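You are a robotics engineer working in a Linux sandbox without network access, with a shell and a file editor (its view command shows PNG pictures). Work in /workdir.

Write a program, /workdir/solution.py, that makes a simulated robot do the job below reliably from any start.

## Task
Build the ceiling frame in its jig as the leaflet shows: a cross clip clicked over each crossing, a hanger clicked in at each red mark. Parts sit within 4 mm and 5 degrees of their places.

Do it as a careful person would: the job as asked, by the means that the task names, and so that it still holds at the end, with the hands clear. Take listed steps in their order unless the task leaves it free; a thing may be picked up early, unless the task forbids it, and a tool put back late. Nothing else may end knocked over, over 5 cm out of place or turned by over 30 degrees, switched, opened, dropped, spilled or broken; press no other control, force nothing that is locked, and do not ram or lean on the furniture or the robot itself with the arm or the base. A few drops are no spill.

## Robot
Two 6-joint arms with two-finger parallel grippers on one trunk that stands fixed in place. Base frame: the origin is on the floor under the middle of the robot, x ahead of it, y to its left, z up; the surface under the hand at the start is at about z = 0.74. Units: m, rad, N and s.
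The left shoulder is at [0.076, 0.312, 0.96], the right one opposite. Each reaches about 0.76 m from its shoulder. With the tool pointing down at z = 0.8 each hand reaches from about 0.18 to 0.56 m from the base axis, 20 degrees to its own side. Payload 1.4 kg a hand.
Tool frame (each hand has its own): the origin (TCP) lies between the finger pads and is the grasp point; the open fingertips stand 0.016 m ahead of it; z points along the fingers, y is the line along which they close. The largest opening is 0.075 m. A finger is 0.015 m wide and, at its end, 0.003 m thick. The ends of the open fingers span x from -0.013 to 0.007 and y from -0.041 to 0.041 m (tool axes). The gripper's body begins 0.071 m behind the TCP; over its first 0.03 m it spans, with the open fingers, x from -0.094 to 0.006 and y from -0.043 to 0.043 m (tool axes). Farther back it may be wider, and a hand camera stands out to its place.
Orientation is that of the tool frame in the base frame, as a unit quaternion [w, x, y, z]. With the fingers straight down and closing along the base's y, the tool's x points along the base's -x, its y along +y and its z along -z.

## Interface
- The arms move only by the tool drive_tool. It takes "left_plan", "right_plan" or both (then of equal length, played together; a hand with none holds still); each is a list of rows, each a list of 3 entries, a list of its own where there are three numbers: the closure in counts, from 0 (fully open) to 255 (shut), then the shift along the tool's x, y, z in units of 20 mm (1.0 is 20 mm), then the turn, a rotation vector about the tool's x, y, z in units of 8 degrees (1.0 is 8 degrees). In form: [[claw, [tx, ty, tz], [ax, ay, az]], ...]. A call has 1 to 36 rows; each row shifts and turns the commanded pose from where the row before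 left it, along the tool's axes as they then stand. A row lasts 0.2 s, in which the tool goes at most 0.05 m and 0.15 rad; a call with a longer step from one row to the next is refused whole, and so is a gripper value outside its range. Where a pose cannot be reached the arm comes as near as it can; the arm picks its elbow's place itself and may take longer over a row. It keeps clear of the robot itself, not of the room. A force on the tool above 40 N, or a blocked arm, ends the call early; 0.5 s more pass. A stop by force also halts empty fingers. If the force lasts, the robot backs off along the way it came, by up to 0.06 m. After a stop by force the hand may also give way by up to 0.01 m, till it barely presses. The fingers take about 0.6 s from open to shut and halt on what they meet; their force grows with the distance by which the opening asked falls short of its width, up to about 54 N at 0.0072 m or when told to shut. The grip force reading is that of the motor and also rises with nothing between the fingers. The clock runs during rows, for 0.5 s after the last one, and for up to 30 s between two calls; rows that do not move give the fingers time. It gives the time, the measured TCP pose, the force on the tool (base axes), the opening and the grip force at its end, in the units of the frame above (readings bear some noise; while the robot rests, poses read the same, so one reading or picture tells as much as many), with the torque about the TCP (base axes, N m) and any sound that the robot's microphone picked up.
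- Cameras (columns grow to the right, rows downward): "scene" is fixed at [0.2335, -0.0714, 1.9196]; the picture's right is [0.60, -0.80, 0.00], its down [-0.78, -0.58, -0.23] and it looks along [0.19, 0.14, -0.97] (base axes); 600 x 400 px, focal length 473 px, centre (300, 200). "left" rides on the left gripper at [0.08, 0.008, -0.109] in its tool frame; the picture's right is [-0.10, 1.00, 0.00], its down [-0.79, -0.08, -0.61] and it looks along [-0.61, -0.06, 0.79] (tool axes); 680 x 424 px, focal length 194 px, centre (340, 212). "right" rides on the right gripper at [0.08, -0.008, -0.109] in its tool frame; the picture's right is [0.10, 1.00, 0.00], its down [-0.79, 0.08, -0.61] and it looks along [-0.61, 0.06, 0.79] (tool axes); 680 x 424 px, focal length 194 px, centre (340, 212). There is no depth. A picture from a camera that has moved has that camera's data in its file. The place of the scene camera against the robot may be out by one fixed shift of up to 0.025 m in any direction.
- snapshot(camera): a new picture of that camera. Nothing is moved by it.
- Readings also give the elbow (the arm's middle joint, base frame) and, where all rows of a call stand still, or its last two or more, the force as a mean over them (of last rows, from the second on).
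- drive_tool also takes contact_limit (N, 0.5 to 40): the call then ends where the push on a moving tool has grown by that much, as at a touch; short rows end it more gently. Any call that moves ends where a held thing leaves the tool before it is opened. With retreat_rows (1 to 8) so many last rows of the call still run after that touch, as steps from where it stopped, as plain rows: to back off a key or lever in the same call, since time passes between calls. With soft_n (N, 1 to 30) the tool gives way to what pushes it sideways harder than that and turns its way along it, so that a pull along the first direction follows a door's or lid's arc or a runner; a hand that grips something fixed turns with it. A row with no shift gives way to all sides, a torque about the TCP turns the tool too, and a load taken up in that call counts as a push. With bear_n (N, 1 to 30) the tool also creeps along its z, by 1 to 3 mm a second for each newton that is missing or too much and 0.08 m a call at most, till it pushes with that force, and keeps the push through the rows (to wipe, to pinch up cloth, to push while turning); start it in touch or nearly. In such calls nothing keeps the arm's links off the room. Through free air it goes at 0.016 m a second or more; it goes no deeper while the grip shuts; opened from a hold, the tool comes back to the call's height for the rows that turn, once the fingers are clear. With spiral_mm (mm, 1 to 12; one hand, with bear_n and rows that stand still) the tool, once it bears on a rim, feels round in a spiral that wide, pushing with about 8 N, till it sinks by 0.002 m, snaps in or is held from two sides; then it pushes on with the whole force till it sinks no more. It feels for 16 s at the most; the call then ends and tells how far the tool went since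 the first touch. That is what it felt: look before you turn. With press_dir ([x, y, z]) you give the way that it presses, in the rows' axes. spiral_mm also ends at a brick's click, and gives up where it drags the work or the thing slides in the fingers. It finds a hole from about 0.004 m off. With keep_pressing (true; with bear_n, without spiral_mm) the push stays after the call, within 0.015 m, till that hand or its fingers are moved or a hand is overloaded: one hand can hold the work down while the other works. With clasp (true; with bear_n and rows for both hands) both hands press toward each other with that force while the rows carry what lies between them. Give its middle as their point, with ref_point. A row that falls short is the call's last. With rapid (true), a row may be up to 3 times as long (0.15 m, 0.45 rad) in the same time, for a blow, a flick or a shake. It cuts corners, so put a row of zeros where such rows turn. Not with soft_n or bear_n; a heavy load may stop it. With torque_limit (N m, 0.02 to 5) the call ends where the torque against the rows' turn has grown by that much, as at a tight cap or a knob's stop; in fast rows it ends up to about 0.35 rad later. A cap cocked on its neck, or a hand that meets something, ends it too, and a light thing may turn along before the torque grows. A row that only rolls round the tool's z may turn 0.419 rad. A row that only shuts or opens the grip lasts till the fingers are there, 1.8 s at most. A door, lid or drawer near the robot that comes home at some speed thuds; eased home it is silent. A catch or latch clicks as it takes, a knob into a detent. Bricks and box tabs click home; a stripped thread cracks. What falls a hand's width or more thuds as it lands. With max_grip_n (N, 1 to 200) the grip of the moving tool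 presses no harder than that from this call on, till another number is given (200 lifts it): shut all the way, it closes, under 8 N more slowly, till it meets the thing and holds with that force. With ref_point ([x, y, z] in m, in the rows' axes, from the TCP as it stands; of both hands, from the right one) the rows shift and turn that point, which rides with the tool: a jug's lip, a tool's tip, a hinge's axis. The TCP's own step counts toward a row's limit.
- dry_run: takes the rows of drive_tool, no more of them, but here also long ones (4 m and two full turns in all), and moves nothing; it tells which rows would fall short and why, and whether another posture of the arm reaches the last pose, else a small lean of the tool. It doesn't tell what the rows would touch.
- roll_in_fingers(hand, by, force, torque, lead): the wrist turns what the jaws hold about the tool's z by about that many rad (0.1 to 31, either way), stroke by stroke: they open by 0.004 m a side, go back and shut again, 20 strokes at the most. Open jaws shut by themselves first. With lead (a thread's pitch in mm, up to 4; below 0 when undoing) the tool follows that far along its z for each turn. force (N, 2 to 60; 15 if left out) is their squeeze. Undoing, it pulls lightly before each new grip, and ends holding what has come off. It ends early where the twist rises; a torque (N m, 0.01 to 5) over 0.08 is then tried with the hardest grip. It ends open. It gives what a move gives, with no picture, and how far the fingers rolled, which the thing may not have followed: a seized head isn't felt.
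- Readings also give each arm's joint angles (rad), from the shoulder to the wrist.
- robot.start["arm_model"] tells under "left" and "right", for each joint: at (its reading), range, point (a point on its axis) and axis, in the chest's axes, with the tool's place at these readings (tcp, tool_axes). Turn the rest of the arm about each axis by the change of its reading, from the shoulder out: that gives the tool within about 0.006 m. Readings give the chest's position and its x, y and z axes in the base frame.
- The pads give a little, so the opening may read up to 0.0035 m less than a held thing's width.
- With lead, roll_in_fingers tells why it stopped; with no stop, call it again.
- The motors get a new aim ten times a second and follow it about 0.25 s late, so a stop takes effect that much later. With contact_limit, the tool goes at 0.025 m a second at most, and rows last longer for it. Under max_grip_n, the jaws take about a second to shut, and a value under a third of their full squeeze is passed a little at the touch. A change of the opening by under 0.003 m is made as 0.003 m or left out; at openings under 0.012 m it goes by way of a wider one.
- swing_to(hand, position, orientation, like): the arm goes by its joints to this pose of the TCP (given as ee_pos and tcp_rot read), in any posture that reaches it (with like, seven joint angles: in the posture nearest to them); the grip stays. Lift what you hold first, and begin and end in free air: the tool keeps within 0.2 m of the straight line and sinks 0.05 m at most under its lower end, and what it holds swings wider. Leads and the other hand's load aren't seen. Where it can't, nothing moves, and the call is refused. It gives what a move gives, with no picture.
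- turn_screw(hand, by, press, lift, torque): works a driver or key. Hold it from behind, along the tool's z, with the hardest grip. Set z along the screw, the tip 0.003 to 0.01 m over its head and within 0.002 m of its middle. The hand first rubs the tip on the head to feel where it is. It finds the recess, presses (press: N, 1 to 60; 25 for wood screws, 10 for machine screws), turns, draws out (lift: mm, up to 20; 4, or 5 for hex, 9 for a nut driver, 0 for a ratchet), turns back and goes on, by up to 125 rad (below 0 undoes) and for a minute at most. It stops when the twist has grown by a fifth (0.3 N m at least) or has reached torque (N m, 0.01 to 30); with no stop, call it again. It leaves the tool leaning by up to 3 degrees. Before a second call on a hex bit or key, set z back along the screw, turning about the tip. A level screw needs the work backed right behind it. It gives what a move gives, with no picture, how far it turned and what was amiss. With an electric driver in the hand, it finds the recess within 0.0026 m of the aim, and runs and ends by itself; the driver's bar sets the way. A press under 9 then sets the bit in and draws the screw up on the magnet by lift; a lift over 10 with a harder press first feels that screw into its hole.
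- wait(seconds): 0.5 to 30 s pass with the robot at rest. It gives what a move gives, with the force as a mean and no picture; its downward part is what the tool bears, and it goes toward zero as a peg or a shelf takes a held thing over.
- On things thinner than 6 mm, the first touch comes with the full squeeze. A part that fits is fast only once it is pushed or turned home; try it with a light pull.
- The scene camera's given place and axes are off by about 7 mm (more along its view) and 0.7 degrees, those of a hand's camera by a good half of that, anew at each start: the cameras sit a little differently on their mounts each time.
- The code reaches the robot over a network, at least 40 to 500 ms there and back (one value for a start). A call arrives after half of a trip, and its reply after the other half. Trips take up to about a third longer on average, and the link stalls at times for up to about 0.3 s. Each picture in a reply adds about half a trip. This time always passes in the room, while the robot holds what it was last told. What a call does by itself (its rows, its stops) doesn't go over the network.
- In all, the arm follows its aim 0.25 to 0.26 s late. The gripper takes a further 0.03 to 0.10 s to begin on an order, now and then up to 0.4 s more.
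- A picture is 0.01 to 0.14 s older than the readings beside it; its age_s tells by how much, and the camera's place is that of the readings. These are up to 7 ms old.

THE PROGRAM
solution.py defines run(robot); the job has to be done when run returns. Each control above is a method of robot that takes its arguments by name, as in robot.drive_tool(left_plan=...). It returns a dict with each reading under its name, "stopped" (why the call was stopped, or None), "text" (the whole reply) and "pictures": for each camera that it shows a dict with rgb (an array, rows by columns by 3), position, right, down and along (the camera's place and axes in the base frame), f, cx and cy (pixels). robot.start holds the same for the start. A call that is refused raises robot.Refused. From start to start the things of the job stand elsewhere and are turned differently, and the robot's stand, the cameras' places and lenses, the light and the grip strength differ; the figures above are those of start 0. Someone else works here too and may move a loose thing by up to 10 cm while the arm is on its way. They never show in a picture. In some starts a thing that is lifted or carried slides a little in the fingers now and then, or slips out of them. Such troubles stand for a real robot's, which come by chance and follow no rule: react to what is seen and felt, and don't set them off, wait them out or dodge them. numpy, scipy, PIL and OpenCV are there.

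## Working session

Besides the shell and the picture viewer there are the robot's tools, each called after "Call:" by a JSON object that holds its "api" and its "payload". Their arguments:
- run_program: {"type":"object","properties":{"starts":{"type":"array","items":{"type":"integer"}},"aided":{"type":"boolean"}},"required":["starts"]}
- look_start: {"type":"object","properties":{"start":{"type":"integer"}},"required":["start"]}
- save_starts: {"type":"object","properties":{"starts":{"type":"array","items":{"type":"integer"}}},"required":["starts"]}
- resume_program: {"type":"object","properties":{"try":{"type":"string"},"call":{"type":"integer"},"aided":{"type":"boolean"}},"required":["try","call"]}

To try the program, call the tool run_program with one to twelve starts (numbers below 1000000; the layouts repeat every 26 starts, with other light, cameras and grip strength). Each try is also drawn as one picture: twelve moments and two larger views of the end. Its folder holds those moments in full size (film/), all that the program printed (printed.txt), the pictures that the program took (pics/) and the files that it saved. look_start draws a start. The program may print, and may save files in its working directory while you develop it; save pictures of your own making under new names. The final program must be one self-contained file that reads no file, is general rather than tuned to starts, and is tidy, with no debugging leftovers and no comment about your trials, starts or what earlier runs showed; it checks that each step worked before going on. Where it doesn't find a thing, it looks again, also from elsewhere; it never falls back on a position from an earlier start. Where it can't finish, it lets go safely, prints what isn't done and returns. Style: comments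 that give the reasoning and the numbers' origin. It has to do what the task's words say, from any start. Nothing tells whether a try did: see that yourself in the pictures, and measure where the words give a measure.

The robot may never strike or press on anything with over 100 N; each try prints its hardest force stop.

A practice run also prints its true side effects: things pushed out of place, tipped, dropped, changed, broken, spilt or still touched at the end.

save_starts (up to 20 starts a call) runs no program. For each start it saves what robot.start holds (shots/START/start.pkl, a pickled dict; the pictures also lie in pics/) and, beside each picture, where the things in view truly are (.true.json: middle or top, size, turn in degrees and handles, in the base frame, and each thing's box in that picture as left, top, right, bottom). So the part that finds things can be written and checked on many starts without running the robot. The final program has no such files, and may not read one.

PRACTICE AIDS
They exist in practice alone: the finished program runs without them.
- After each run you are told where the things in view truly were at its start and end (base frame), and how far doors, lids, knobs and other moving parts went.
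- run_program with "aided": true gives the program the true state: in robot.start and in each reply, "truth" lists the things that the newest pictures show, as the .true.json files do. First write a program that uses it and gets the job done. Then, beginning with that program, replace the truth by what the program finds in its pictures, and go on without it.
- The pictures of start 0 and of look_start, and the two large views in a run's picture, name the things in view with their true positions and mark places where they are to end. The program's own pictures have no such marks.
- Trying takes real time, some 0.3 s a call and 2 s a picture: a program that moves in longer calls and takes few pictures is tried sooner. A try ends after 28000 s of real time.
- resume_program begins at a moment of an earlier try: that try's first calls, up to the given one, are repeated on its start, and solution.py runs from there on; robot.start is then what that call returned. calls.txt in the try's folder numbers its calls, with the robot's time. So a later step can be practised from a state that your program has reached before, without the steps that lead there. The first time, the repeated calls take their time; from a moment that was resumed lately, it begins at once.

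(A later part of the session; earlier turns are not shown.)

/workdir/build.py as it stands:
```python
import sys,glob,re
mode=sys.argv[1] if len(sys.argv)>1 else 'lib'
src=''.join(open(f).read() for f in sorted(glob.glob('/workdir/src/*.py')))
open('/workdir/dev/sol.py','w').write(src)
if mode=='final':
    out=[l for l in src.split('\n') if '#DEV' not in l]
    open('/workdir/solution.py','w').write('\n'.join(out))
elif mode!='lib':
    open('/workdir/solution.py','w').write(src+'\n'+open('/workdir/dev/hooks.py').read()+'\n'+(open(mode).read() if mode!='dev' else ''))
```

```bash
cd /workdir && grep -v "^   [a-z]* \?[a-z]* 0\.[0-9][0-9] 0\.[0-9][0-9] " runs/015_start22/dev.txt | sed -n 20,200p | cut -c1-170; cat runs/015_start22/printed.txt | head -30
```

```text
      #54 observe jig sc 0.76 seen 0.22 odd 2.1 [-1.7 -1.   0.7] [ 0.1  0.1 -0.3]
      #54 sight_held short channel sc 0.81 seen 0.55 odd 1.5 [ 0.3 -0.9 -0.1] [-0.3 -0.  -0.1]
picked short channel left lean 0 0.0467 [-1.8  0.1 -0.4  0.4  0.2  0.1]
      #56 observe jig sc 0.76 seen 0.24 odd 2.4 [-0.7 -0.3 -0.5] [-0.2  0.5  0.2]
      #56 sight_held short channel sc 0.84 seen 0.55 odd 0.3 [-0.1 -0.1 -0.3] [-0.3 -0.3 -0. ]
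  aim [-0.8 -0.3  4.4 -0.2 -0.8 -0.2] worst 3.1 seat [0. 0.]
      #58 observe jig sc 0.77 seen 0.23 odd 2.0 [1.  0.8 1.1] [ 0.2 -0.1  0.1]
      #58 sight_held short channel sc 0.84 seen 0.55 odd 0.4 [0.6 0.  0.2] [ 0.1 -0.1  0. ]
  aim [ 0.3 -0.5  0.3  0.2 -0.1 -0. ] worst 0.6 seat [0. 0.]
== call 58 t 120 real 313 (calls 257 cpu 36, 290 MB): aimed, seated 0/15
   rim 10 [59] [-2.9 -0.3  1.7] [-0.4  0.5 -0.3] F [-0.3  0.6  1.3] M [-0.07 -0.2  -0.01] 0.0467
   light [60] [-2.4  0.  -0.2] [-0.5  0.2 -0.2] F [-1.6  1.   3.3] M [-0.08 -0.25  0.04] 0.0467
      #61 observe jig sc 0.75 seen 0.19 odd 1.6 [-0.5 -0.6 -1.1] [-0.1 -0.  -0.1]
      #61 sight_held short channel sc 0.83 seen 0.53 odd 0.4 [ 0.2 -0.  -0.2] [-0.1 -0.9  0. ]
   seen [-1.7  0.6  0.7 -0.5 -0.6 -0. ]
      #65 observe jig sc 0.75 seen 0.24 odd 1.8 [-1.4 -0.   0.7] [-0.   0.2 -0.1]
      #65 sight_part short channel sc 0.86 seen 0.65 odd 1.2 [-0.   0.2  0.6] [-0.2 -0.1 -0. ]
   inspect short channel True 0.2 0.6 0.3
== call 65 t 131 real 341 (calls 285 cpu 36, 290 MB): advanced, seated 1/15
      #68 observe jig sc 0.75 seen 0.22 odd 2.7 [ 2.   2.7 -1.7] [0.2 0.1 0.3]
      #68 sight_part short channel sc 0.84 seen 0.65 odd 0.6 [-1.6  1.8 -0. ] [ 0.  -0.1  0.2]
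      #68 sight_part short channel sc 0.56 seen 0.81 odd 2.3 [ 1.1 -0.7 -0.2] [0.6 0.2 0.3]
>>> [68] Trouble: a short channel is not where it was
      #72 observe jig sc 0.68 seen 0.05 odd 2.2 [-1.4  1.8 -2.2] [0.2 0.2 0.1]
      #76 observe jig sc 0.79 seen 0.21 odd 1.8 [-1.3  1.3 -1.9] [ 0.1  0.2 -0.1]
      #79 sight_part short channel sc 0.73 seen 0.65 odd 1.8 [-0.7  0.2 -1.1] [-2.9 -1.7  0.3]
      #79 sight_part short channel sc 0.78 seen 0.38 odd 2.6 [ 1.4  1.6 -2.8] [-0.1  0.2  0.5]
>>> [79] Trouble: no room for the planned grip
      #83 observe jig sc 0.75 seen 0.22 odd 1.7 [ 0.5  1.3 -1.6] [0.2 0.1 0.1]
      #83 sight_part short channel sc 0.85 seen 0.65 odd 3.3 [-0.6 -1.7  2.4] [-0.1 -0.1 -0.5]
      #83 sight_part short channel sc 0.59 seen 0.74 odd 4.7 [ 2.   2.4 -1.9] [ 7.7  3.8 -0.1]
>>> [83] Trouble: a short channel is not where it was
      #89 observe jig sc 0.79 seen 0.43 odd 2.0 [ 1.4 -0.4 -1.5] [0.  0.1 0.1]
      #94 observe jig sc 0.76 seen 0.22 odd 1.4 [ 1.5  0.7 -1.1] [ 0.2 -0.1  0.2]
      #94 sight_part short channel sc 0.84 seen 0.64 odd 0.6 [-0.7 -0.1  0.1] [-0.1 -0.1  0. ]
      #94 sight_part short channel sc 0.58 seen 0.81 odd 1.1 [ 1.5 -1.  -0.9] [-0.1 -0.5  0.1]
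>>> [94] Trouble: a short channel is not where it was
      #100 observe jig sc 0.79 seen 0.24 odd 1.5 [-0.4 -0.2 -0.1] [-0.1  0.1 -0.1]
      #105 sight_part short channel sc 0.75 seen 0.65 odd 1.6 [-1.7  1.3  1.3] [0.3 0.3 0.4]
      #105 sight_part short channel sc 0.78 seen 0.39 odd 2.4 [ 2.1  2.  -2.2] [0.2 0.3 0.7]
      #107 sight_part short channel sc 0.77 seen 0.64 odd 1.7 [-0.4 -0.4 -1.5] [ 0.3  0.2 -0.3]
      #111 sight_held short channel sc 0.77 seen 0.61 odd 1.0 [ 1.1 -0.1 -0.1] [ 0.1  0.  -0.2]
picked short channel left lean 7 0.0467 [-1.5  0.1  0.1 -0.5 -0.   0.1]
      #113 observe jig sc 0.77 seen 0.19 odd 1.2 [0.9 0.4 0.1] [-0.  -0.   0.2]
      #113 sight_held short channel sc 0.81 seen 0.62 odd 0.2 [0.9 0.1 0. ] [ 0.  -0.1 -0. ]
  aim [-0.5 -1.6  5.4 -0.1  0.1 -0.1] worst 2.8 seat [0. 0.]
      #115 observe jig sc 0.77 seen 0.19 odd 0.9 [ 0.3 -0.2  0.1] [ 0.1 -0.1 -0.1]
      #115 sight_held short channel sc 0.81 seen 0.62 odd 0.5 [0.7 0.  0. ] [-0.1  0.   0. ]
  aim [ 1.   1.2 -0.7 -0.   0.1  0.1] worst 1.4 seat [0. 0.]
== call 115 t 255 real 530 (calls 447 cpu 63, 462 MB): aimed, seated 1/15
   rim 10 [116] [-1.7 -1.   1.6] [-0.6  0.4 -0.1] F [-0.1 -0.2  0.8] M [-0.03 -0.09  0.04] 0.0467
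   light [117] [-1.4 -0.4 -0.1] [-0.6  0.3 -0.1] F [-0.9  0.6  4.7] M [-0.1  -0.08 -0.04] 0.0467
      #118 observe jig sc 0.74 seen 0.17 odd 1.4 [-0.6 -0.5 -0.7] [-0.   0.2  0. ]
      #118 sight_held short channel sc 0.83 seen 0.61 odd 0.2 [ 0.1 -0.  -0.1] [-0.1 -0.3  0.1]
   seen [-0.8  0.1  0.4 -0.7 -0.3 -0. ]
      #122 observe jig sc 0.75 seen 0.25 odd 1.8 [-0.3 -1.2  1. ] [-0.1 -0.1 -0. ]
      #122 sight_part short channel sc 0.84 seen 0.67 odd 1.5 [0.1 0.3 0.6] [-0.4 -0.  -0. ]
   inspect short channel True 0.3 0.6 0.4
== call 122 t 266 real 544 (calls 460 cpu 63, 462 MB): advanced, seated 2/15
      #125 observe jig sc 0.76 seen 0.20 odd 1.6 [ 0.6  1.3 -0.9] [0.2 0.1 0.1]
      #125 sight_part short channel sc 0.84 seen 0.64 odd 2.4 [-1.4 -2.1  1.7] [-0.1 -0.2 -0.7]
      #128 observe jig sc 0.76 seen 0.17 odd 1.2 [0.5 0.6 0.3] [ 0.1 -0.2  0. ]
      #128 sight_part short channel sc 0.83 seen 0.64 odd 0.5 [-0.5 -0.1 -0. ] [ 0.  -0.1 -0. ]
      #133 observe jig sc 0.76 seen 0.23 odd 1.0 [-0.5 -0.3 -0.4] [ 0.   0.2 -0. ]
      #133 sight_held short channel sc 0.81 seen 0.61 odd 0.9 [-0.6  0.2 -1.3] [-0.2  0.2 -0.1]
picked short channel left lean 8 0.0464 [ 1.   0.1  1.9 -0.  -0.3  0. ]
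      #135 observe jig sc 0.78 seen 0.12 odd 2.3 [ 0.7  0.9 -0.4] [-0.2  0.3  0. ]
      #135 sight_held short channel sc 0.81 seen 0.61 odd 0.1 [-0.2 -0.   0.1] [-0.1 -0.1  0. ]
  aim [-0.9 -0.9  6.7 -0.1 -0.8 -0.1] worst 4.3 seat [0. 0.]
      #137 observe jig sc 0.77 seen 0.13 odd 0.6 [0.1 0.  0.4] [0.  0.  0.1]
      #137 sight_held short channel sc 0.82 seen 0.61 odd 0.2 [ 0.3 -0.  -0. ] [-0.1 -0.  -0. ]
  aim [ 0.7  0.9 -1.2  0.   0.1  0.2] worst 1.4 seat [0. 0.]
== call 137 t 292 real 576 (calls 491 cpu 65, 462 MB): aimed, seated 2/15
   rim 10 [138] [-1.4  0.3  2.3] [-0.1  0.4  0. ] F [ 0.8 -1.3  0. ] M [-0.03 -0.22  0.  ] 0.0464
   light [139] [-1.8  0.   0.1] [ 0.   0.4 -0.1] F [-0.9  0.9  4.7] M [-0.14 -0.07  0.03] 0.0467
      #140 observe jig sc 0.75 seen 0.14 odd 0.8 [-0.2 -0.3 -0.4] [-0.   0.  -0.1]
      #140 sight_held short channel sc 0.83 seen 0.61 odd 0.3 [ 0.2  0.  -0. ] [ 0.1 -0.7  0. ]
   seen [-1.2  0.4  0.4  0.1 -0.3 -0. ]
      #144 observe jig sc 0.75 seen 0.17 odd 2.7 [-1.3 -1.6  0.6] [-0.1  0.1 -0.1]
      #144 sight_part short channel sc 0.85 seen 0.65 odd 1.3 [-0.4  0.4  0.7] [-0.2 -0.1  0. ]
   inspect short channel True 0.5 0.7 0.3
== call 144 t 302 real 590 (calls 504 cpu 66, 462 MB): advanced, seated 3/15
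      #148 observe jig sc 0.80 seen 0.14 odd 3.0 [-3.4 -1.1 -0.6] [-0.4  0.4  0.1]
      #148 sight_part long channel sc 0.81 seen 0.56 odd 1.5 [ 0.9  1.5 -0.6] [ 0.4  0.2 -0.1]
      #148 sight_part long channel sc 0.81 seen 0.42 odd 2.7 [ 1.5  2.9 -1.7] [ 0.  -0.2 -0. ]
      #148 sight_part hanger sc 0.83 seen 0.51 odd 2.9 [ 2.6  1.6 -3.7] [-0.2 -0.5 -0. ]
      #150 observe jig sc 0.80 seen 0.13 odd 0.6 [ 0.3  0.5 -0. ] [ 0.1 -0.  -0.1]
      #150 sight_part long channel sc 0.79 seen 0.46 odd 1.3 [ 0.1  0.2 -0.2] [ 0.4 -0.   0. ]
      #154 observe jig sc 0.80 seen 0.16 odd 1.1 [ 0.2  0.5 -1. ] [-0.   0.1  0. ]
      #154 sight_held long channel sc 0.77 seen 0.41 odd 0.8 [ 0.  -0.2 -0.2] [ 0.6 -0.1  0. ]
picked long channel right lean 1 0.0467 [-0.1  0.1 -0.4 -0.9  0.1 -0.1]
      #156 observe jig sc 0.80 seen 0.15 odd 5.0 [-3.8  2.5  2.9] [0.3 0.1 0. ]
      #156 sight_held long channel sc 0.73 seen 0.41 odd 0.4 [-0.3  0.1 -0.5] [ 0.4  0.1 -0. ]
  aim [ 3.1 -1.7 -3.8 -0.3  0.7 -0.1] worst 3.4 seat [0. 0.]
      #158 observe jig sc 0.82 seen 0.16 odd 2.1 [0.5 1.5 1.4] [ 0.2 -0.  -0. ]
      #158 sight_held long channel sc 0.72 seen 0.42 odd 0.2 [-0.1 -0.1 -0. ] [0.1 0.1 0. ]
      #158 sight_held long channel sc 0.72 seen 0.42 odd 0.0 [-0.1  0.   0. ] [0. 0. 0.]
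  aim [-1.1 -1.9 -1.6  0.2 -0.   0.3] worst 2.0 seat [0. 0.]
      #161 observe jig sc 0.84 seen 0.15 odd 1.0 [-0.  -0.6 -0.8] [-0.1  0.2  0. ]
      #161 sight_held long channel sc 0.72 seen 0.42 odd 0.1 [-0.   0.   0.1] [-0.  -0.1  0. ]
  aim [-0.9 -0.3  0.6 -0.3 -0.3 -0.1] worst 1.1 seat [0. 0.]
== call 161 t 336 real 634 (calls 545 cpu 69, 462 MB): aimed, seated 3/15
   rim 10 [162] [-0.1  0.4  0.8] [-0.1 -0.3 -0.1] F [ 0.3 -0.3  0.2] M [0.27 0.04 0.02] 0.0467
   light [163] [ 0.1 -0.3 -0.8] [-0.1 -0.  -0.1] F [-0.7 -0.6  2.7] M [-0.24  0.06 -0.07] 0.0467
      #164 observe jig sc 0.84 seen 0.13 odd 1.9 [ 0.4 -1.3 -1.2] [-0.   0.1 -0.2]
      #164 sight_held long channel sc 0.73 seen 0.41 odd 0.2 [ 0.1  0.2 -0.1] [ 0.2 -0.1 -0.1]
   seen [-0.3  0.9  0.2  0.1 -0.3  0. ]
      #168 observe jig sc 0.82 seen 0.16 odd 0.6 [0.2 0.5 0. ] [-0.  -0.1  0. ]
      #168 sight_part long channel sc 0.75 seen 0.49 odd 0.9 [-0.5  0.5  0. ] [0.  0.3 0. ]
   inspect long channel True 0.7 0.0 0.3
== call 168 t 347 real 652 (calls 563 cpu 70, 462 MB): advanced, seated 4/15
>>> [168] Trouble: a long channel is out of reach
>>> [169] Trouble: a long channel is out of reach
>>> [170] Trouble: a long channel is out of reach
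>>> [171] Trouble: a long channel is out of reach
   [172] right hand out of reach, approached as far as the arm can: row 3 (row 3: joint 4 at its end (1 is at the shoulder); short by 0.017 m and 0.0 rad)
>>> [172] Trouble: a long channel is out of reach
>>> [173] Trouble: a long channel is out of reach
>>> [174] Trouble: a long channel is out of reach
   [175] right hand out of reach, approached as far as the arm can: row 1 (row 1: joint 4 at its end (1 is at the shoulder); short by 0.009 m and 0.0 rad)
>>> [175] Trouble: a long channel is out of reach
>>> [176] Trouble: a long channel is out of reach
Trouble: a short channel is not where it was
Trouble: no room for the planned grip
Trouble: a short channel is not where it was
Trouble: a short channel is not where it was
Trouble: a long channel is out of reach
Trouble: a long channel is out of reach
Trouble: a long channel is out of reach
Trouble: a long channel is out of reach
Trouble: a long channel is out of reach
Trouble: a long channel is out of reach
Trouble: a long channel is out of reach
Trouble: a long channel is out of reach
Trouble: a long channel is out of reach
```

```bash
cd /workdir && grep -v "^   [a-z]* \?[a-z]* 0\.[0-9][0-9] 0\.[0-9][0-9] " runs/015_start15/dev.txt | sed -n 20,130p | cut -c1-150
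```

```text
      #54 observe jig sc 0.87 seen 0.23 odd 1.1 [-0.8 -0.4  0.5] [-0.   0.2 -0. ]
      #54 sight_held short channel sc 0.82 seen 0.62 odd 1.2 [-2.3  0.1 -0.1] [-0.3  0.4 -0.1]
picked short channel left lean 1 0.0466 [ 1.5  0.3 -1.5  0.1  0.  -0.3]
      #56 observe jig sc 0.83 seen 0.28 odd 2.6 [-0.5  0.1  0.7] [-0.3  0.4  0.1]
      #56 sight_held short channel sc 0.82 seen 0.60 odd 1.1 [-5.5  0.3  0.1] [ 0.1 -0.3  0. ]
  aim [-7.5  0.5  2.7  0.3 -0.6 -0.5] worst 7.8 seat [0. 0.]
      #58 observe jig sc 0.84 seen 0.26 odd 2.0 [ 0.9 -0.3  1.3] [-0.2 -0.2 -0. ]
      #58 sight_held short channel sc 0.83 seen 0.61 odd 0.2 [-0.1 -0.   0. ] [-0.2 -0.1  0. ]
  aim [-0.4  0.5 -0.4 -0.3 -0.1  0.1] worst 0.7 seat [0. 0.]
== call 58 t 116 real 295 (calls 248 cpu 29, 290 MB): aimed, seated 0/15
   rim 10 [59] [7.7 0.3 4.7] [ 0.1 -1.3  0.3] F [-1.3  0.8  2.4] M [-0.07 -0.31  0.06] 0.0466
   light [60] [ 7.8 -0.3  4.1] [ 0.1 -1.5  0.3] F [-0.2  1.   6.1] M [-0.1  -0.27  0.02] 0.0466
      #61 observe jig sc 0.85 seen 0.22 odd 4.0 [-2.8 -0.9 -1.7] [ 0.2  0.3 -0.3]
      #61 sight_held short channel sc 0.83 seen 0.60 odd 0.6 [-0.1  0.1 -0.2] [ 0.2 -1.5 -0. ]
   seen [10.4  0.9  5.7 -0.  -3.2  0.6]
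      #63 observe jig sc 0.83 seen 0.27 odd 3.1 [1.8 1.1 0.4] [-0.  -0.   0.4]
      #63 sight_held short channel sc 0.86 seen 0.57 odd 2.7 [-13.5   0.5  -0.1] [ 0. -0.  0.]
  aim [-15.1  -1.4   1.    0.1  -0.2   0. ] worst 15.1 seat [0. 0.]
      #65 observe jig sc 0.84 seen 0.25 odd 1.0 [0.  0.5 0. ] [ 0.1 -0.1 -0.1]
      #65 sight_held short channel sc 0.86 seen 0.57 odd 0.3 [-0.4  0.   0.1] [-0.1 -0.1  0. ]
  aim [-0.5  0.4 -1.2 -0.   0.4 -0.2] worst 1.0 seat [0. 0.]
== call 65 t 128 real 338 (calls 290 cpu 30, 290 MB): aimed, seated 0/15
   rim 10 [66] [ 4.8 -1.1  6. ] [-0.2 -1.2 -0.1] F [-1.8  1.6  3.8] M [-0.09 -0.39  0.05] 0.0466
   light [67] [ 4.9 -1.6  5.2] [-0.2 -1.2  0. ] F [-0.9  1.3  5.9] M [-0.1  -0.48  0.01] 0.0466
      #68 observe jig sc 0.83 seen 0.23 odd 1.4 [-0.5 -0.7 -0.8] [-0.   0.1 -0. ]
      #68 sight_held short channel sc 0.87 seen 0.56 odd 1.9 [-2.4  0.  -1.3] [-0.2 -1.7  0. ]
   seen [ 3.  -0.9  4.7 -0.4 -3.   0.1]
      #70 observe jig sc 0.83 seen 0.25 odd 1.1 [0.1 0.8 0.7] [ 0. -0. -0.]
      #70 sight_held short channel sc 0.86 seen 0.56 odd 0.2 [-1.   0.1  0.1] [ 0.  -0.3  0. ]
  aim [-1.7 -0.8 -1.1  0.  -0.2 -0.3] worst 1.9 seat [0. 0.]
== call 70 t 137 real 363 (calls 315 cpu 30, 290 MB): aimed, seated 0/15
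   rim 10 [71] [ 8.4 -3.3  5.8] [-0.8 -1.7  0.4] F [ 1.2 -1.   3.8] M [ 0.09 -0.09 -0.02] 0.0466
   light [72] [ 8.6 -3.3  5.1] [-0.8 -1.7  0.4] F [ 1.1 -1.4  6.3] M [ 0.2  -0.37  0.03] 0.0466
      #73 observe jig sc 0.82 seen 0.24 odd 1.1 [ 0.4 -0.6 -0.5] [-0.1  0.1  0.1]
      #73 sight_held short channel sc 0.88 seen 0.56 odd 1.5 [-1.9  0.  -1. ] [-0.1 -1.3 -0. ]
   seen [ 6.2 -2.7  4.7 -0.8 -3.1  0.3]
      #75 observe jig sc 0.82 seen 0.24 odd 1.3 [-0.6  0.4  0.9] [ 0.1 -0.   0. ]
      #75 sight_held short channel sc 0.87 seen 0.55 odd 0.2 [-0.8  0.   0.1] [ 0.1 -0.2 -0. ]
  aim [ 0.6 -0.4 -0.8 -0.1 -0.1  0.1] worst 0.7 seat [0. 0.]
== call 75 t 147 real 390 (calls 341 cpu 31, 290 MB): aimed, seated 0/15
   rim 10 [76] [ 4.3 -0.8  5.5] [-0.4 -1.1  0.4] F [-1.5  0.3  3.7] M [-0.06 -0.34  0.03] 0.0466
   light [77] [ 4.6 -0.9  5. ] [-0.4 -1.1  0.4] F [-1.3  0.6  5.2] M [-0.09 -0.38  0.02] 0.0466
      #78 observe jig sc 0.83 seen 0.23 odd 1.4 [ 0.7 -0.1 -1. ] [ 0.1 -0.1 -0. ]
      #78 sight_held short channel sc 0.87 seen 0.55 odd 1.8 [-2.   0.1 -1.8] [-0.2 -1.9 -0. ]
   seen [ 1.9 -0.8  4.2 -0.7 -2.9  0.4]
      #80 observe jig sc 0.83 seen 0.24 odd 1.8 [-0.6  0.3  1.4] [-0.1  0.1  0. ]
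      #80 sight_held short channel sc 0.87 seen 0.54 odd 0.2 [-0.9  0.   0. ] [-0.1 -0.3  0. ]
  aim [-0.1 -0.5 -1.8  0.1 -0.7  0.1] worst 1.7 seat [0. 0.]
== call 80 t 157 real 414 (calls 364 cpu 32, 290 MB): aimed, seated 0/15
   rim 10 [81] [4.9 0.5 5.9] [-0.3 -0.8  0.1] F [-2.4  1.2  2.5] M [-0.06 -0.36 -0.03] 0.0466
   light [82] [6.5 0.1 4.7] [-0.3 -1.4 -0. ] F [ 0.4 -0.3  5.8] M [-0.1  -0.57 -0.01] 0.0466
      #83 observe jig sc 0.82 seen 0.23 odd 3.2 [-0.3 -2.  -1.2] [ 0.  -0.2 -0.3]
      #83 sight_held short channel sc 0.87 seen 0.54 odd 2.0 [-2.5  0.1 -1.5] [-0.1 -2.  -0.1]
   seen [ 4.3  2.2  4.3 -0.4 -3.2  0.2]
>>> [84] Trouble: a short channel does not go in
      #87 sight_held short channel sc 0.79 seen 0.54 odd 0.5 [-0.3 -0.3  0.3] [ 0.3  0.4 -0. ]
      #93 sight_part short channel sc 0.81 seen 0.59 odd 3.0 [0.7 0.6 3.2] [ 0.3  0.  -0.3]
== call 93 t 183 real 475 (calls 423 cpu 34, 445 MB): advanced, seated 0/15
      #96 observe jig sc 0.85 seen 0.20 odd 2.9 [ 0.1  2.5 -2.5] [ 0.4  0.2 -0. ]
      #96 sight_part short channel sc 0.93 seen 0.67 odd 1.3 [-0.5 -0.2  0.9] [-0.2 -0.1 -0. ]
      #96 sight_part short channel sc 0.73 seen 0.44 odd 1.4 [ 0.3 -2.  -0.6] [0.1 0.1 0.6]
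      #99 observe jig sc 0.85 seen 0.17 odd 1.4 [0.1 0.5 1.4] [-0.2 -0.1 -0.1]
      #99 sight_part short channel sc 0.88 seen 0.66 odd 1.4 [-1.9 -0.3 -0.4] [-0.2  0.   0.1]
      #103 observe jig sc 0.85 seen 0.20 odd 1.6 [ 0.1 -0.4  0.1] [0.1 0.2 0.1]
      #103 sight_held short channel sc 0.81 seen 0.62 odd 1.6 [-2.6 -0.3 -0.3] [-0.3  0.2  0. ]
picked short channel left lean 1 0.0466 [-1.2 -0.2 -1.1 -0.1 -0.2  0.1]
      #105 observe jig sc 0.83 seen 0.27 odd 2.4 [-0.   0.5  0.7] [-0.3  0.3  0.1]
      #105 sight_held short channel sc 0.82 seen 0.60 odd 0.9 [-4.5  0.2  0.3] [ 0.1 -0.4  0. ]
  aim [-5.1 -1.6  4.9  0.2 -0.5  0.1] worst 5.1 seat [0. 0.]
      #107 observe jig sc 0.83 seen 0.26 odd 1.0 [ 0.4 -0.3  0.7] [ 0. -0.  0.]
      #107 sight_held short channel sc 0.82 seen 0.60 odd 0.2 [-0.3  0.   0. ] [ 0. -0. -0.]
  aim [ 0.1 -0.  -1.2  0.1 -0.1  0. ] worst 0.7 seat [0. 0.]
== call 107 t 208 real 513 (calls 459 cpu 36, 445 MB): aimed, seated 0/15
   rim 10 [108] [2.7 0.1 5.2] [ 0.1 -0.8 -0.2] F [-1.2  0.7  2.2] M [-0.06 -0.26  0.03] 0.0466
   light [109] [ 3.  -0.1  4.4] [ 0.  -0.8 -0.2] F [-1.2  1.1  5.6] M [-0.05 -0.33  0.01] 0.0466
      #110 observe jig sc 0.81 seen 0.25 odd 2.0 [-0.6  0.6 -1.6] [ 0.1  0.1 -0.1]
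      #110 sight_held short channel sc 0.84 seen 0.59 odd 1.4 [-1.6  0.  -0.7] [-0.2 -1.8  0.1]
   seen [ 2.  -0.6  5.2 -0.2 -2.7 -0. ]
      #112 observe jig sc 0.80 seen 0.27 odd 1.2 [-0.1  0.1  1.1] [0. 0. 0.]
      #112 sight_held short channel sc 0.84 seen 0.59 odd 1.0 [-4.8  0.2  0.2] [ 0.1 -0.2 -0. ]
  aim [-5.3  0.  -0.   0.2 -0.6  0.1] worst 5.4 seat [0. 0.]
      #114 observe jig sc 0.83 seen 0.26 odd 1.2 [-0.1 -0.5  0.8] [-0.1 -0.1 -0. ]
      #114 sight_held short channel sc 0.83 seen 0.59 odd 0.1 [-0.2 -0.   0. ] [-0.  -0.1  0. ]
  aim [-0.5  0.7 -0.3  0.2  0.2 -0.1] worst 0.9 seat [0. 0.]
== call 114 t 221 real 534 (calls 479 cpu 37, 445 MB): aimed, seated 0/15
   rim 10 [115] [5.8 0.4 5.1] [-0.6 -0.6  0.3] F [-0.2  0.7  2.9] M [ 0.06 -0.12  0.02] 0.0466
   light [116] [6.1 0.1 4.6] [-0.6 -0.7  0.3] F [ 0.7 -0.6  6.7] M [ 0.16 -0.09  0.02] 0.0466
      #117 observe jig sc 0.81 seen 0.24 odd 3.2 [-1.3 -1.2 -1.5] [ 0.1 -0.  -0.3]
      #117 sight_held short channel sc 0.84 seen 0.58 odd 1.4 [-1.3 -0.  -1.1] [-0.  -2.4  0.2]
   seen [ 6.1  1.3  5.1 -0.8 -3.1  0.8]
      #119 observe jig sc 0.81 seen 0.27 odd 3.4 [1.1 1.4 0.9] [0.1 0.2 0.5]
      #119 sight_held short channel sc 0.86 seen 0.56 odd 2.5 [-12.7   0.6  -0. ] [ 0.1 -0.1  0. ]
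  aim [-13.3  -0.8  -1.9  -0.2  -0.1  -0.3] worst 13.4 seat [0. 0.]
      #121 observe jig sc 0.83 seen 0.24 odd 1.7 [ 0.  -0.7  1. ] [-0.1 -0.2 -0.1]
      #121 sight_held short channel sc 0.87 seen 0.56 odd 0.1 [-0.1 -0.  -0. ] [-0. -0. -0.]
  aim [-0.2  1.  -1.5  0.2  0.   0. ] worst 1.1 seat [0. 0.]
== call 121 t 233 real 554 (calls 498 cpu 38, 445 MB): aimed, seated 0/15
   rim 10 [122] [ 3.2 -0.7  4.8] [-0.4 -0.5 -0.1] F [-0.8  0.4  1.7] M [-0.08 -0.32  0.04] 0.0466
   light [123] [ 3.3 -1.3  4.1] [-0.4 -0.6 -0.3] F [0.2 0.  6.1] M [-0.12 -0.42 -0.02] 0.0466
      #124 observe jig sc 0.84 seen 0.24 odd 3.0 [-0.8 -0.5 -2.1] [ 0.1  0.  -0.3]
      #124 sight_held short channel sc 0.87 seen 0.55 odd 2.2 [-2.6 -0.  -2. ] [-0.1 -2.2  0.1]
   seen [ 1.5 -0.7  4.2 -0.6 -2.9  0.1]
      #126 observe jig sc 0.84 seen 0.25 odd 2.5 [0.7 1.4 0.7] [0.  0.1 0.3]
      #126 sight_held short channel sc 0.86 seen 0.54 odd 0.2 [-0.9  0.   0.1] [ 0.1 -0.3  0. ]
  aim [-1.  -1.5 -1.  -0.3 -0.5 -0.3] worst 2.1 seat [0. 0.]
      #128 observe jig sc 0.84 seen 0.24 odd 1.0 [-0.1  0.1  0.8] [-0.  -0.  -0.1]
      #128 sight_held short channel sc 0.86 seen 0.54 odd 0.1 [-0.1  0.   0. ] [ 0. -0.  0.]
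  aim [-0.8 -0.  -1.5  0.4 -0.1  0. ] worst 1.0 seat [0. 0.]
== call 128 t 246 real 575 (calls 518 cpu 39, 445 MB): aimed, seated 0/15
   rim 10 [129] [ 9.9 -2.4  5.2] [-0.8 -2.1 -0.6] F [-1.2  0.6  2.5] M [ 0.08 -0.42 -0.04] 0.0466
   light [130] [10.3 -3.   4.1] [-0.9 -2.2 -0.5] F [-2.2  0.2  4.5] M [ 0.11 -0.58  0.03] 0.0466
```

```bash
cd /workdir/dev && export OMP_NUM_THREADS=1 OPENBLAS_NUM_THREADS=1 && python ../build.py && python view.py 015_start15 49 54 56 63 && cp ../v/a.png ../v/b.png && python view.py 015_start22 68 79 83 148
```

```text
Traceback (most recent call last):
  File "/workdir/dev/view.py", line 33, in <module>
    tiles.append(render(L,n,W/(crop[2]-crop[0] if crop else 680),crop,raw))
                 ~~~~~~^^^^^^^^^^^^^^^^^^^^^^^^^^^^^^^^^^^^^^^^^^^^^^^^^^^
  File "/workdir/dev/view.py", line 17, in render
    pic=mkpic([r for r in L if r[0]=='pic' and r[1]==n][0]); o=cv2.resize(pic.rgb,None,fx=scale,fy=scale,interpolation=cv2.INTER_CUBIC); txt=str(n)
              ~~~~~~~~~~~~~~~~~~~~~~~~~~~~~~~~~~~~~~~~~^^^
IndexError: list index out of range
```

View /workdir/v/b.png

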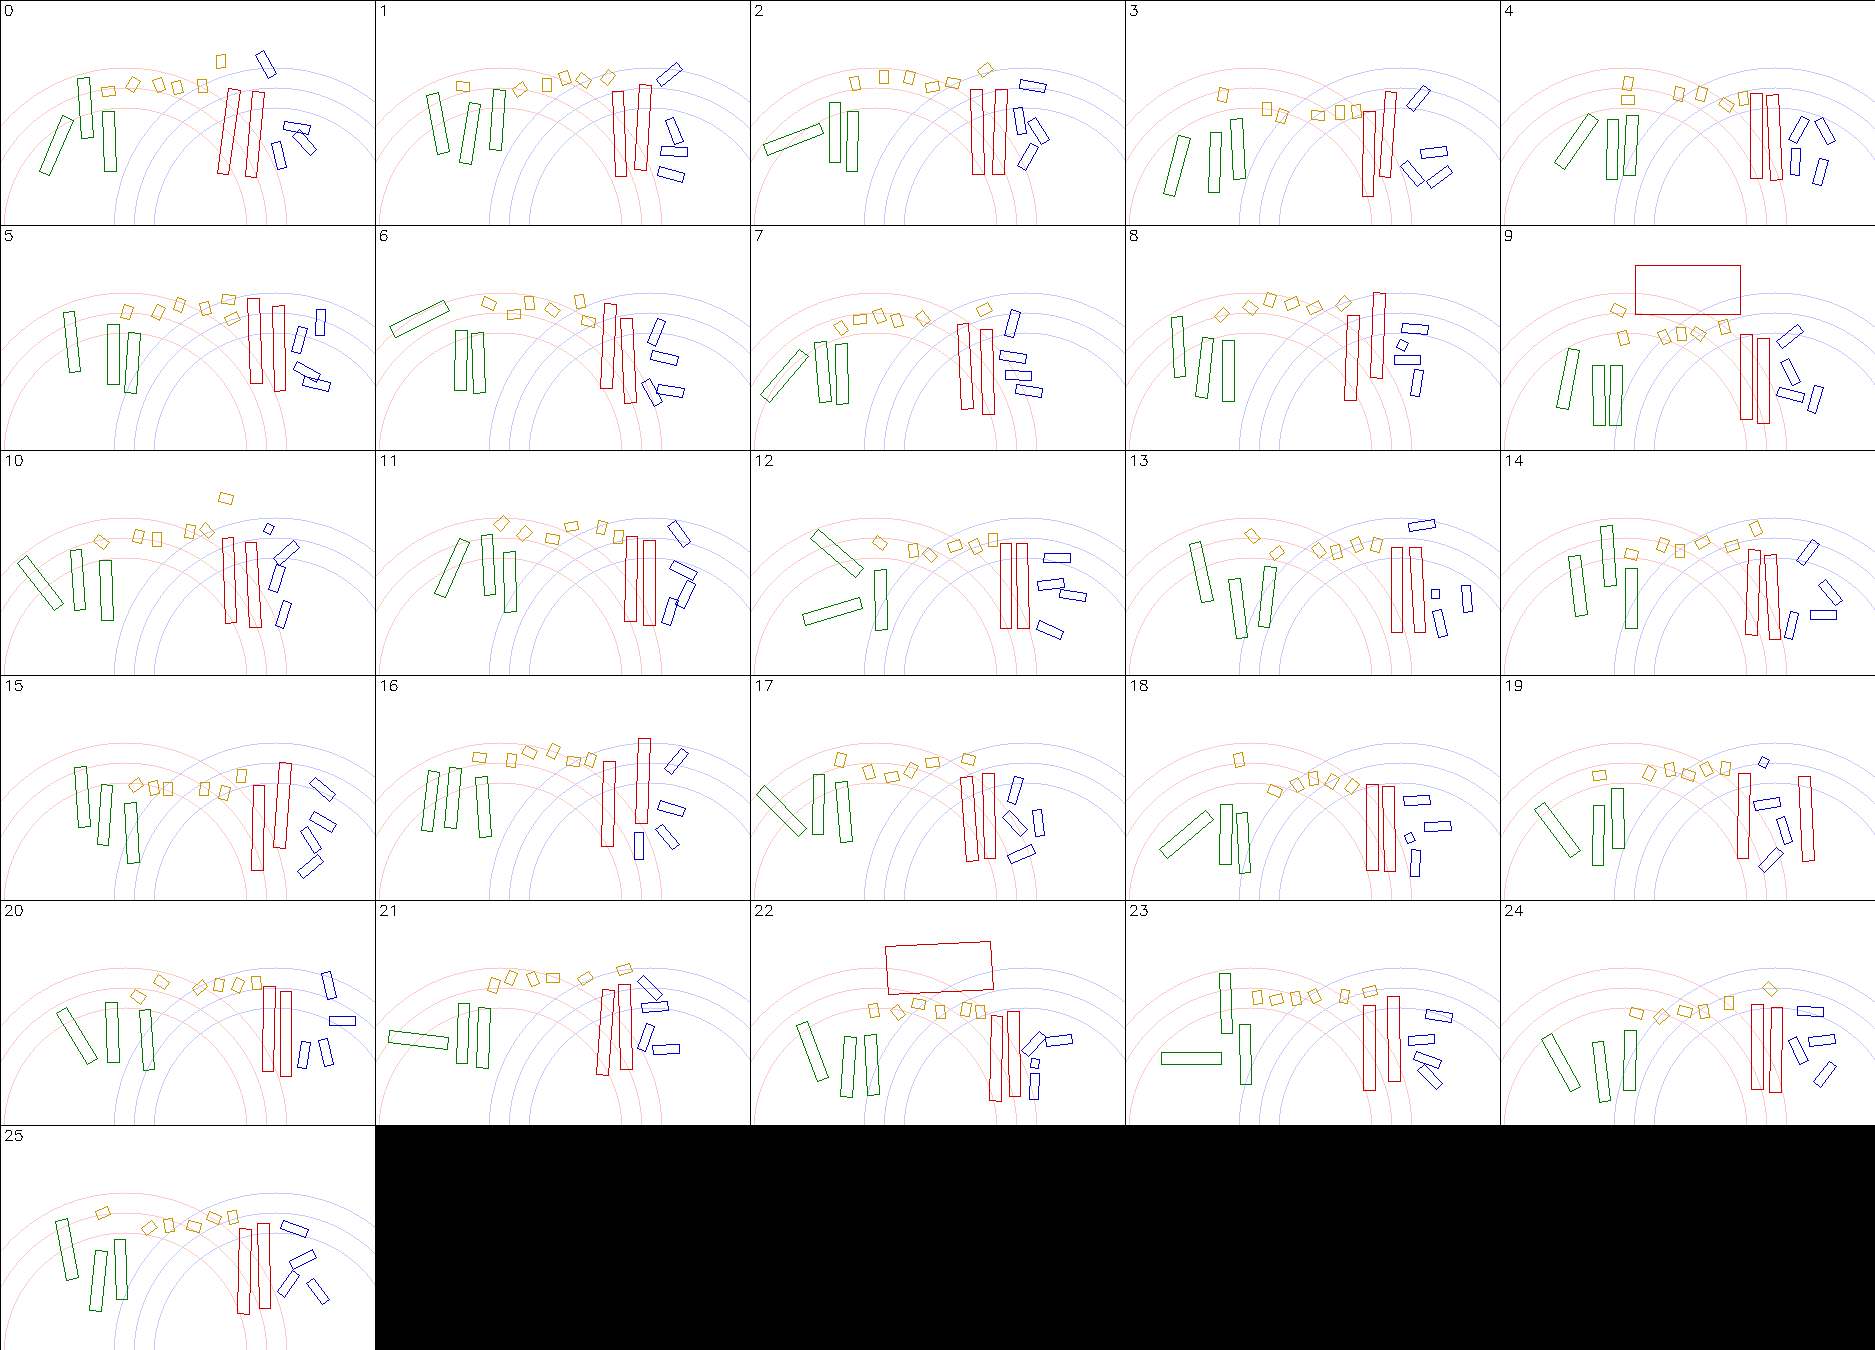

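View /workdir/v/a.png

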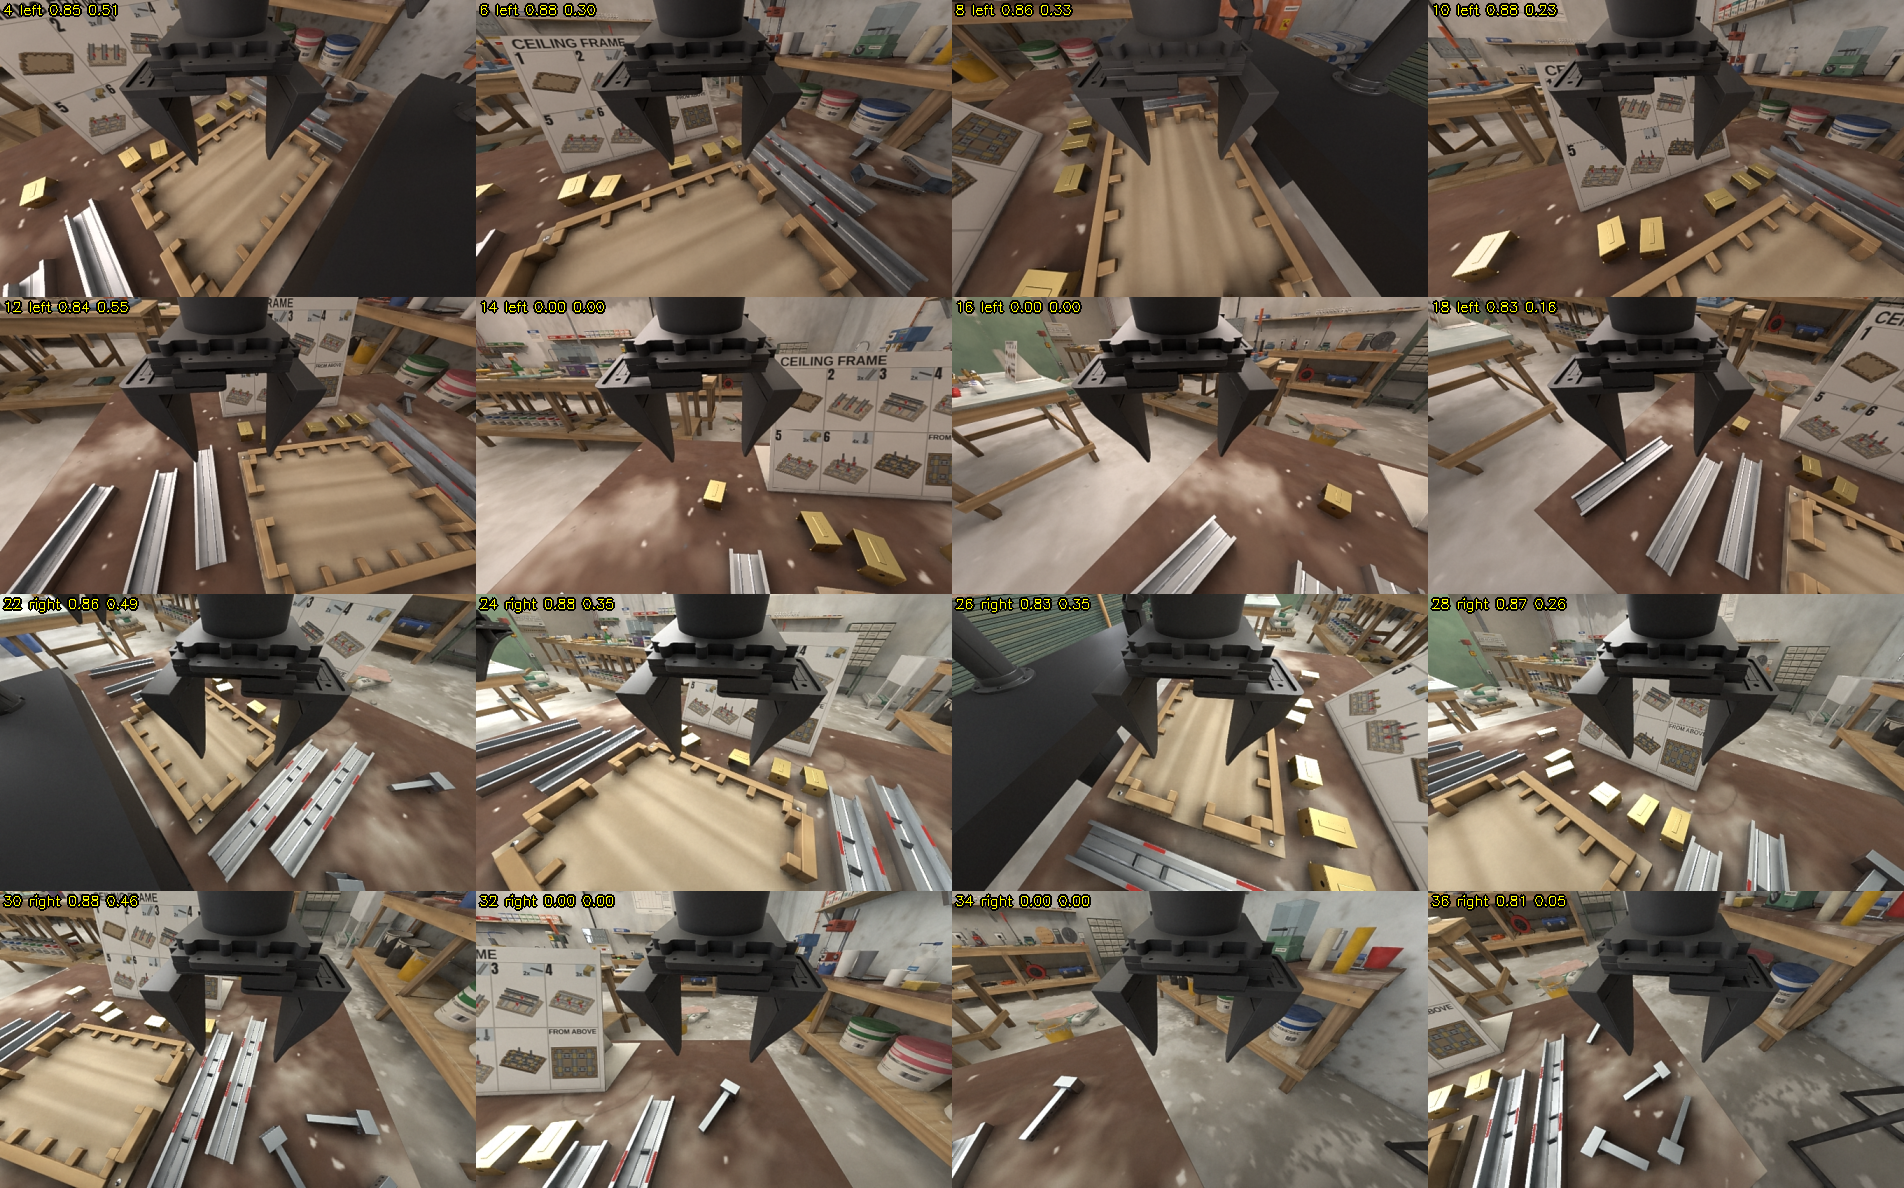

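```bash
cd /workdir/dev && export OMP_NUM_THREADS=1 OPENBLAS_NUM_THREADS=1 && python view.py 015_start15 54 56 63 70 && cp ../v/a.png ../v/b.png && python view.py 015_start22 68 79 83 148
```

```text
(no output)
```

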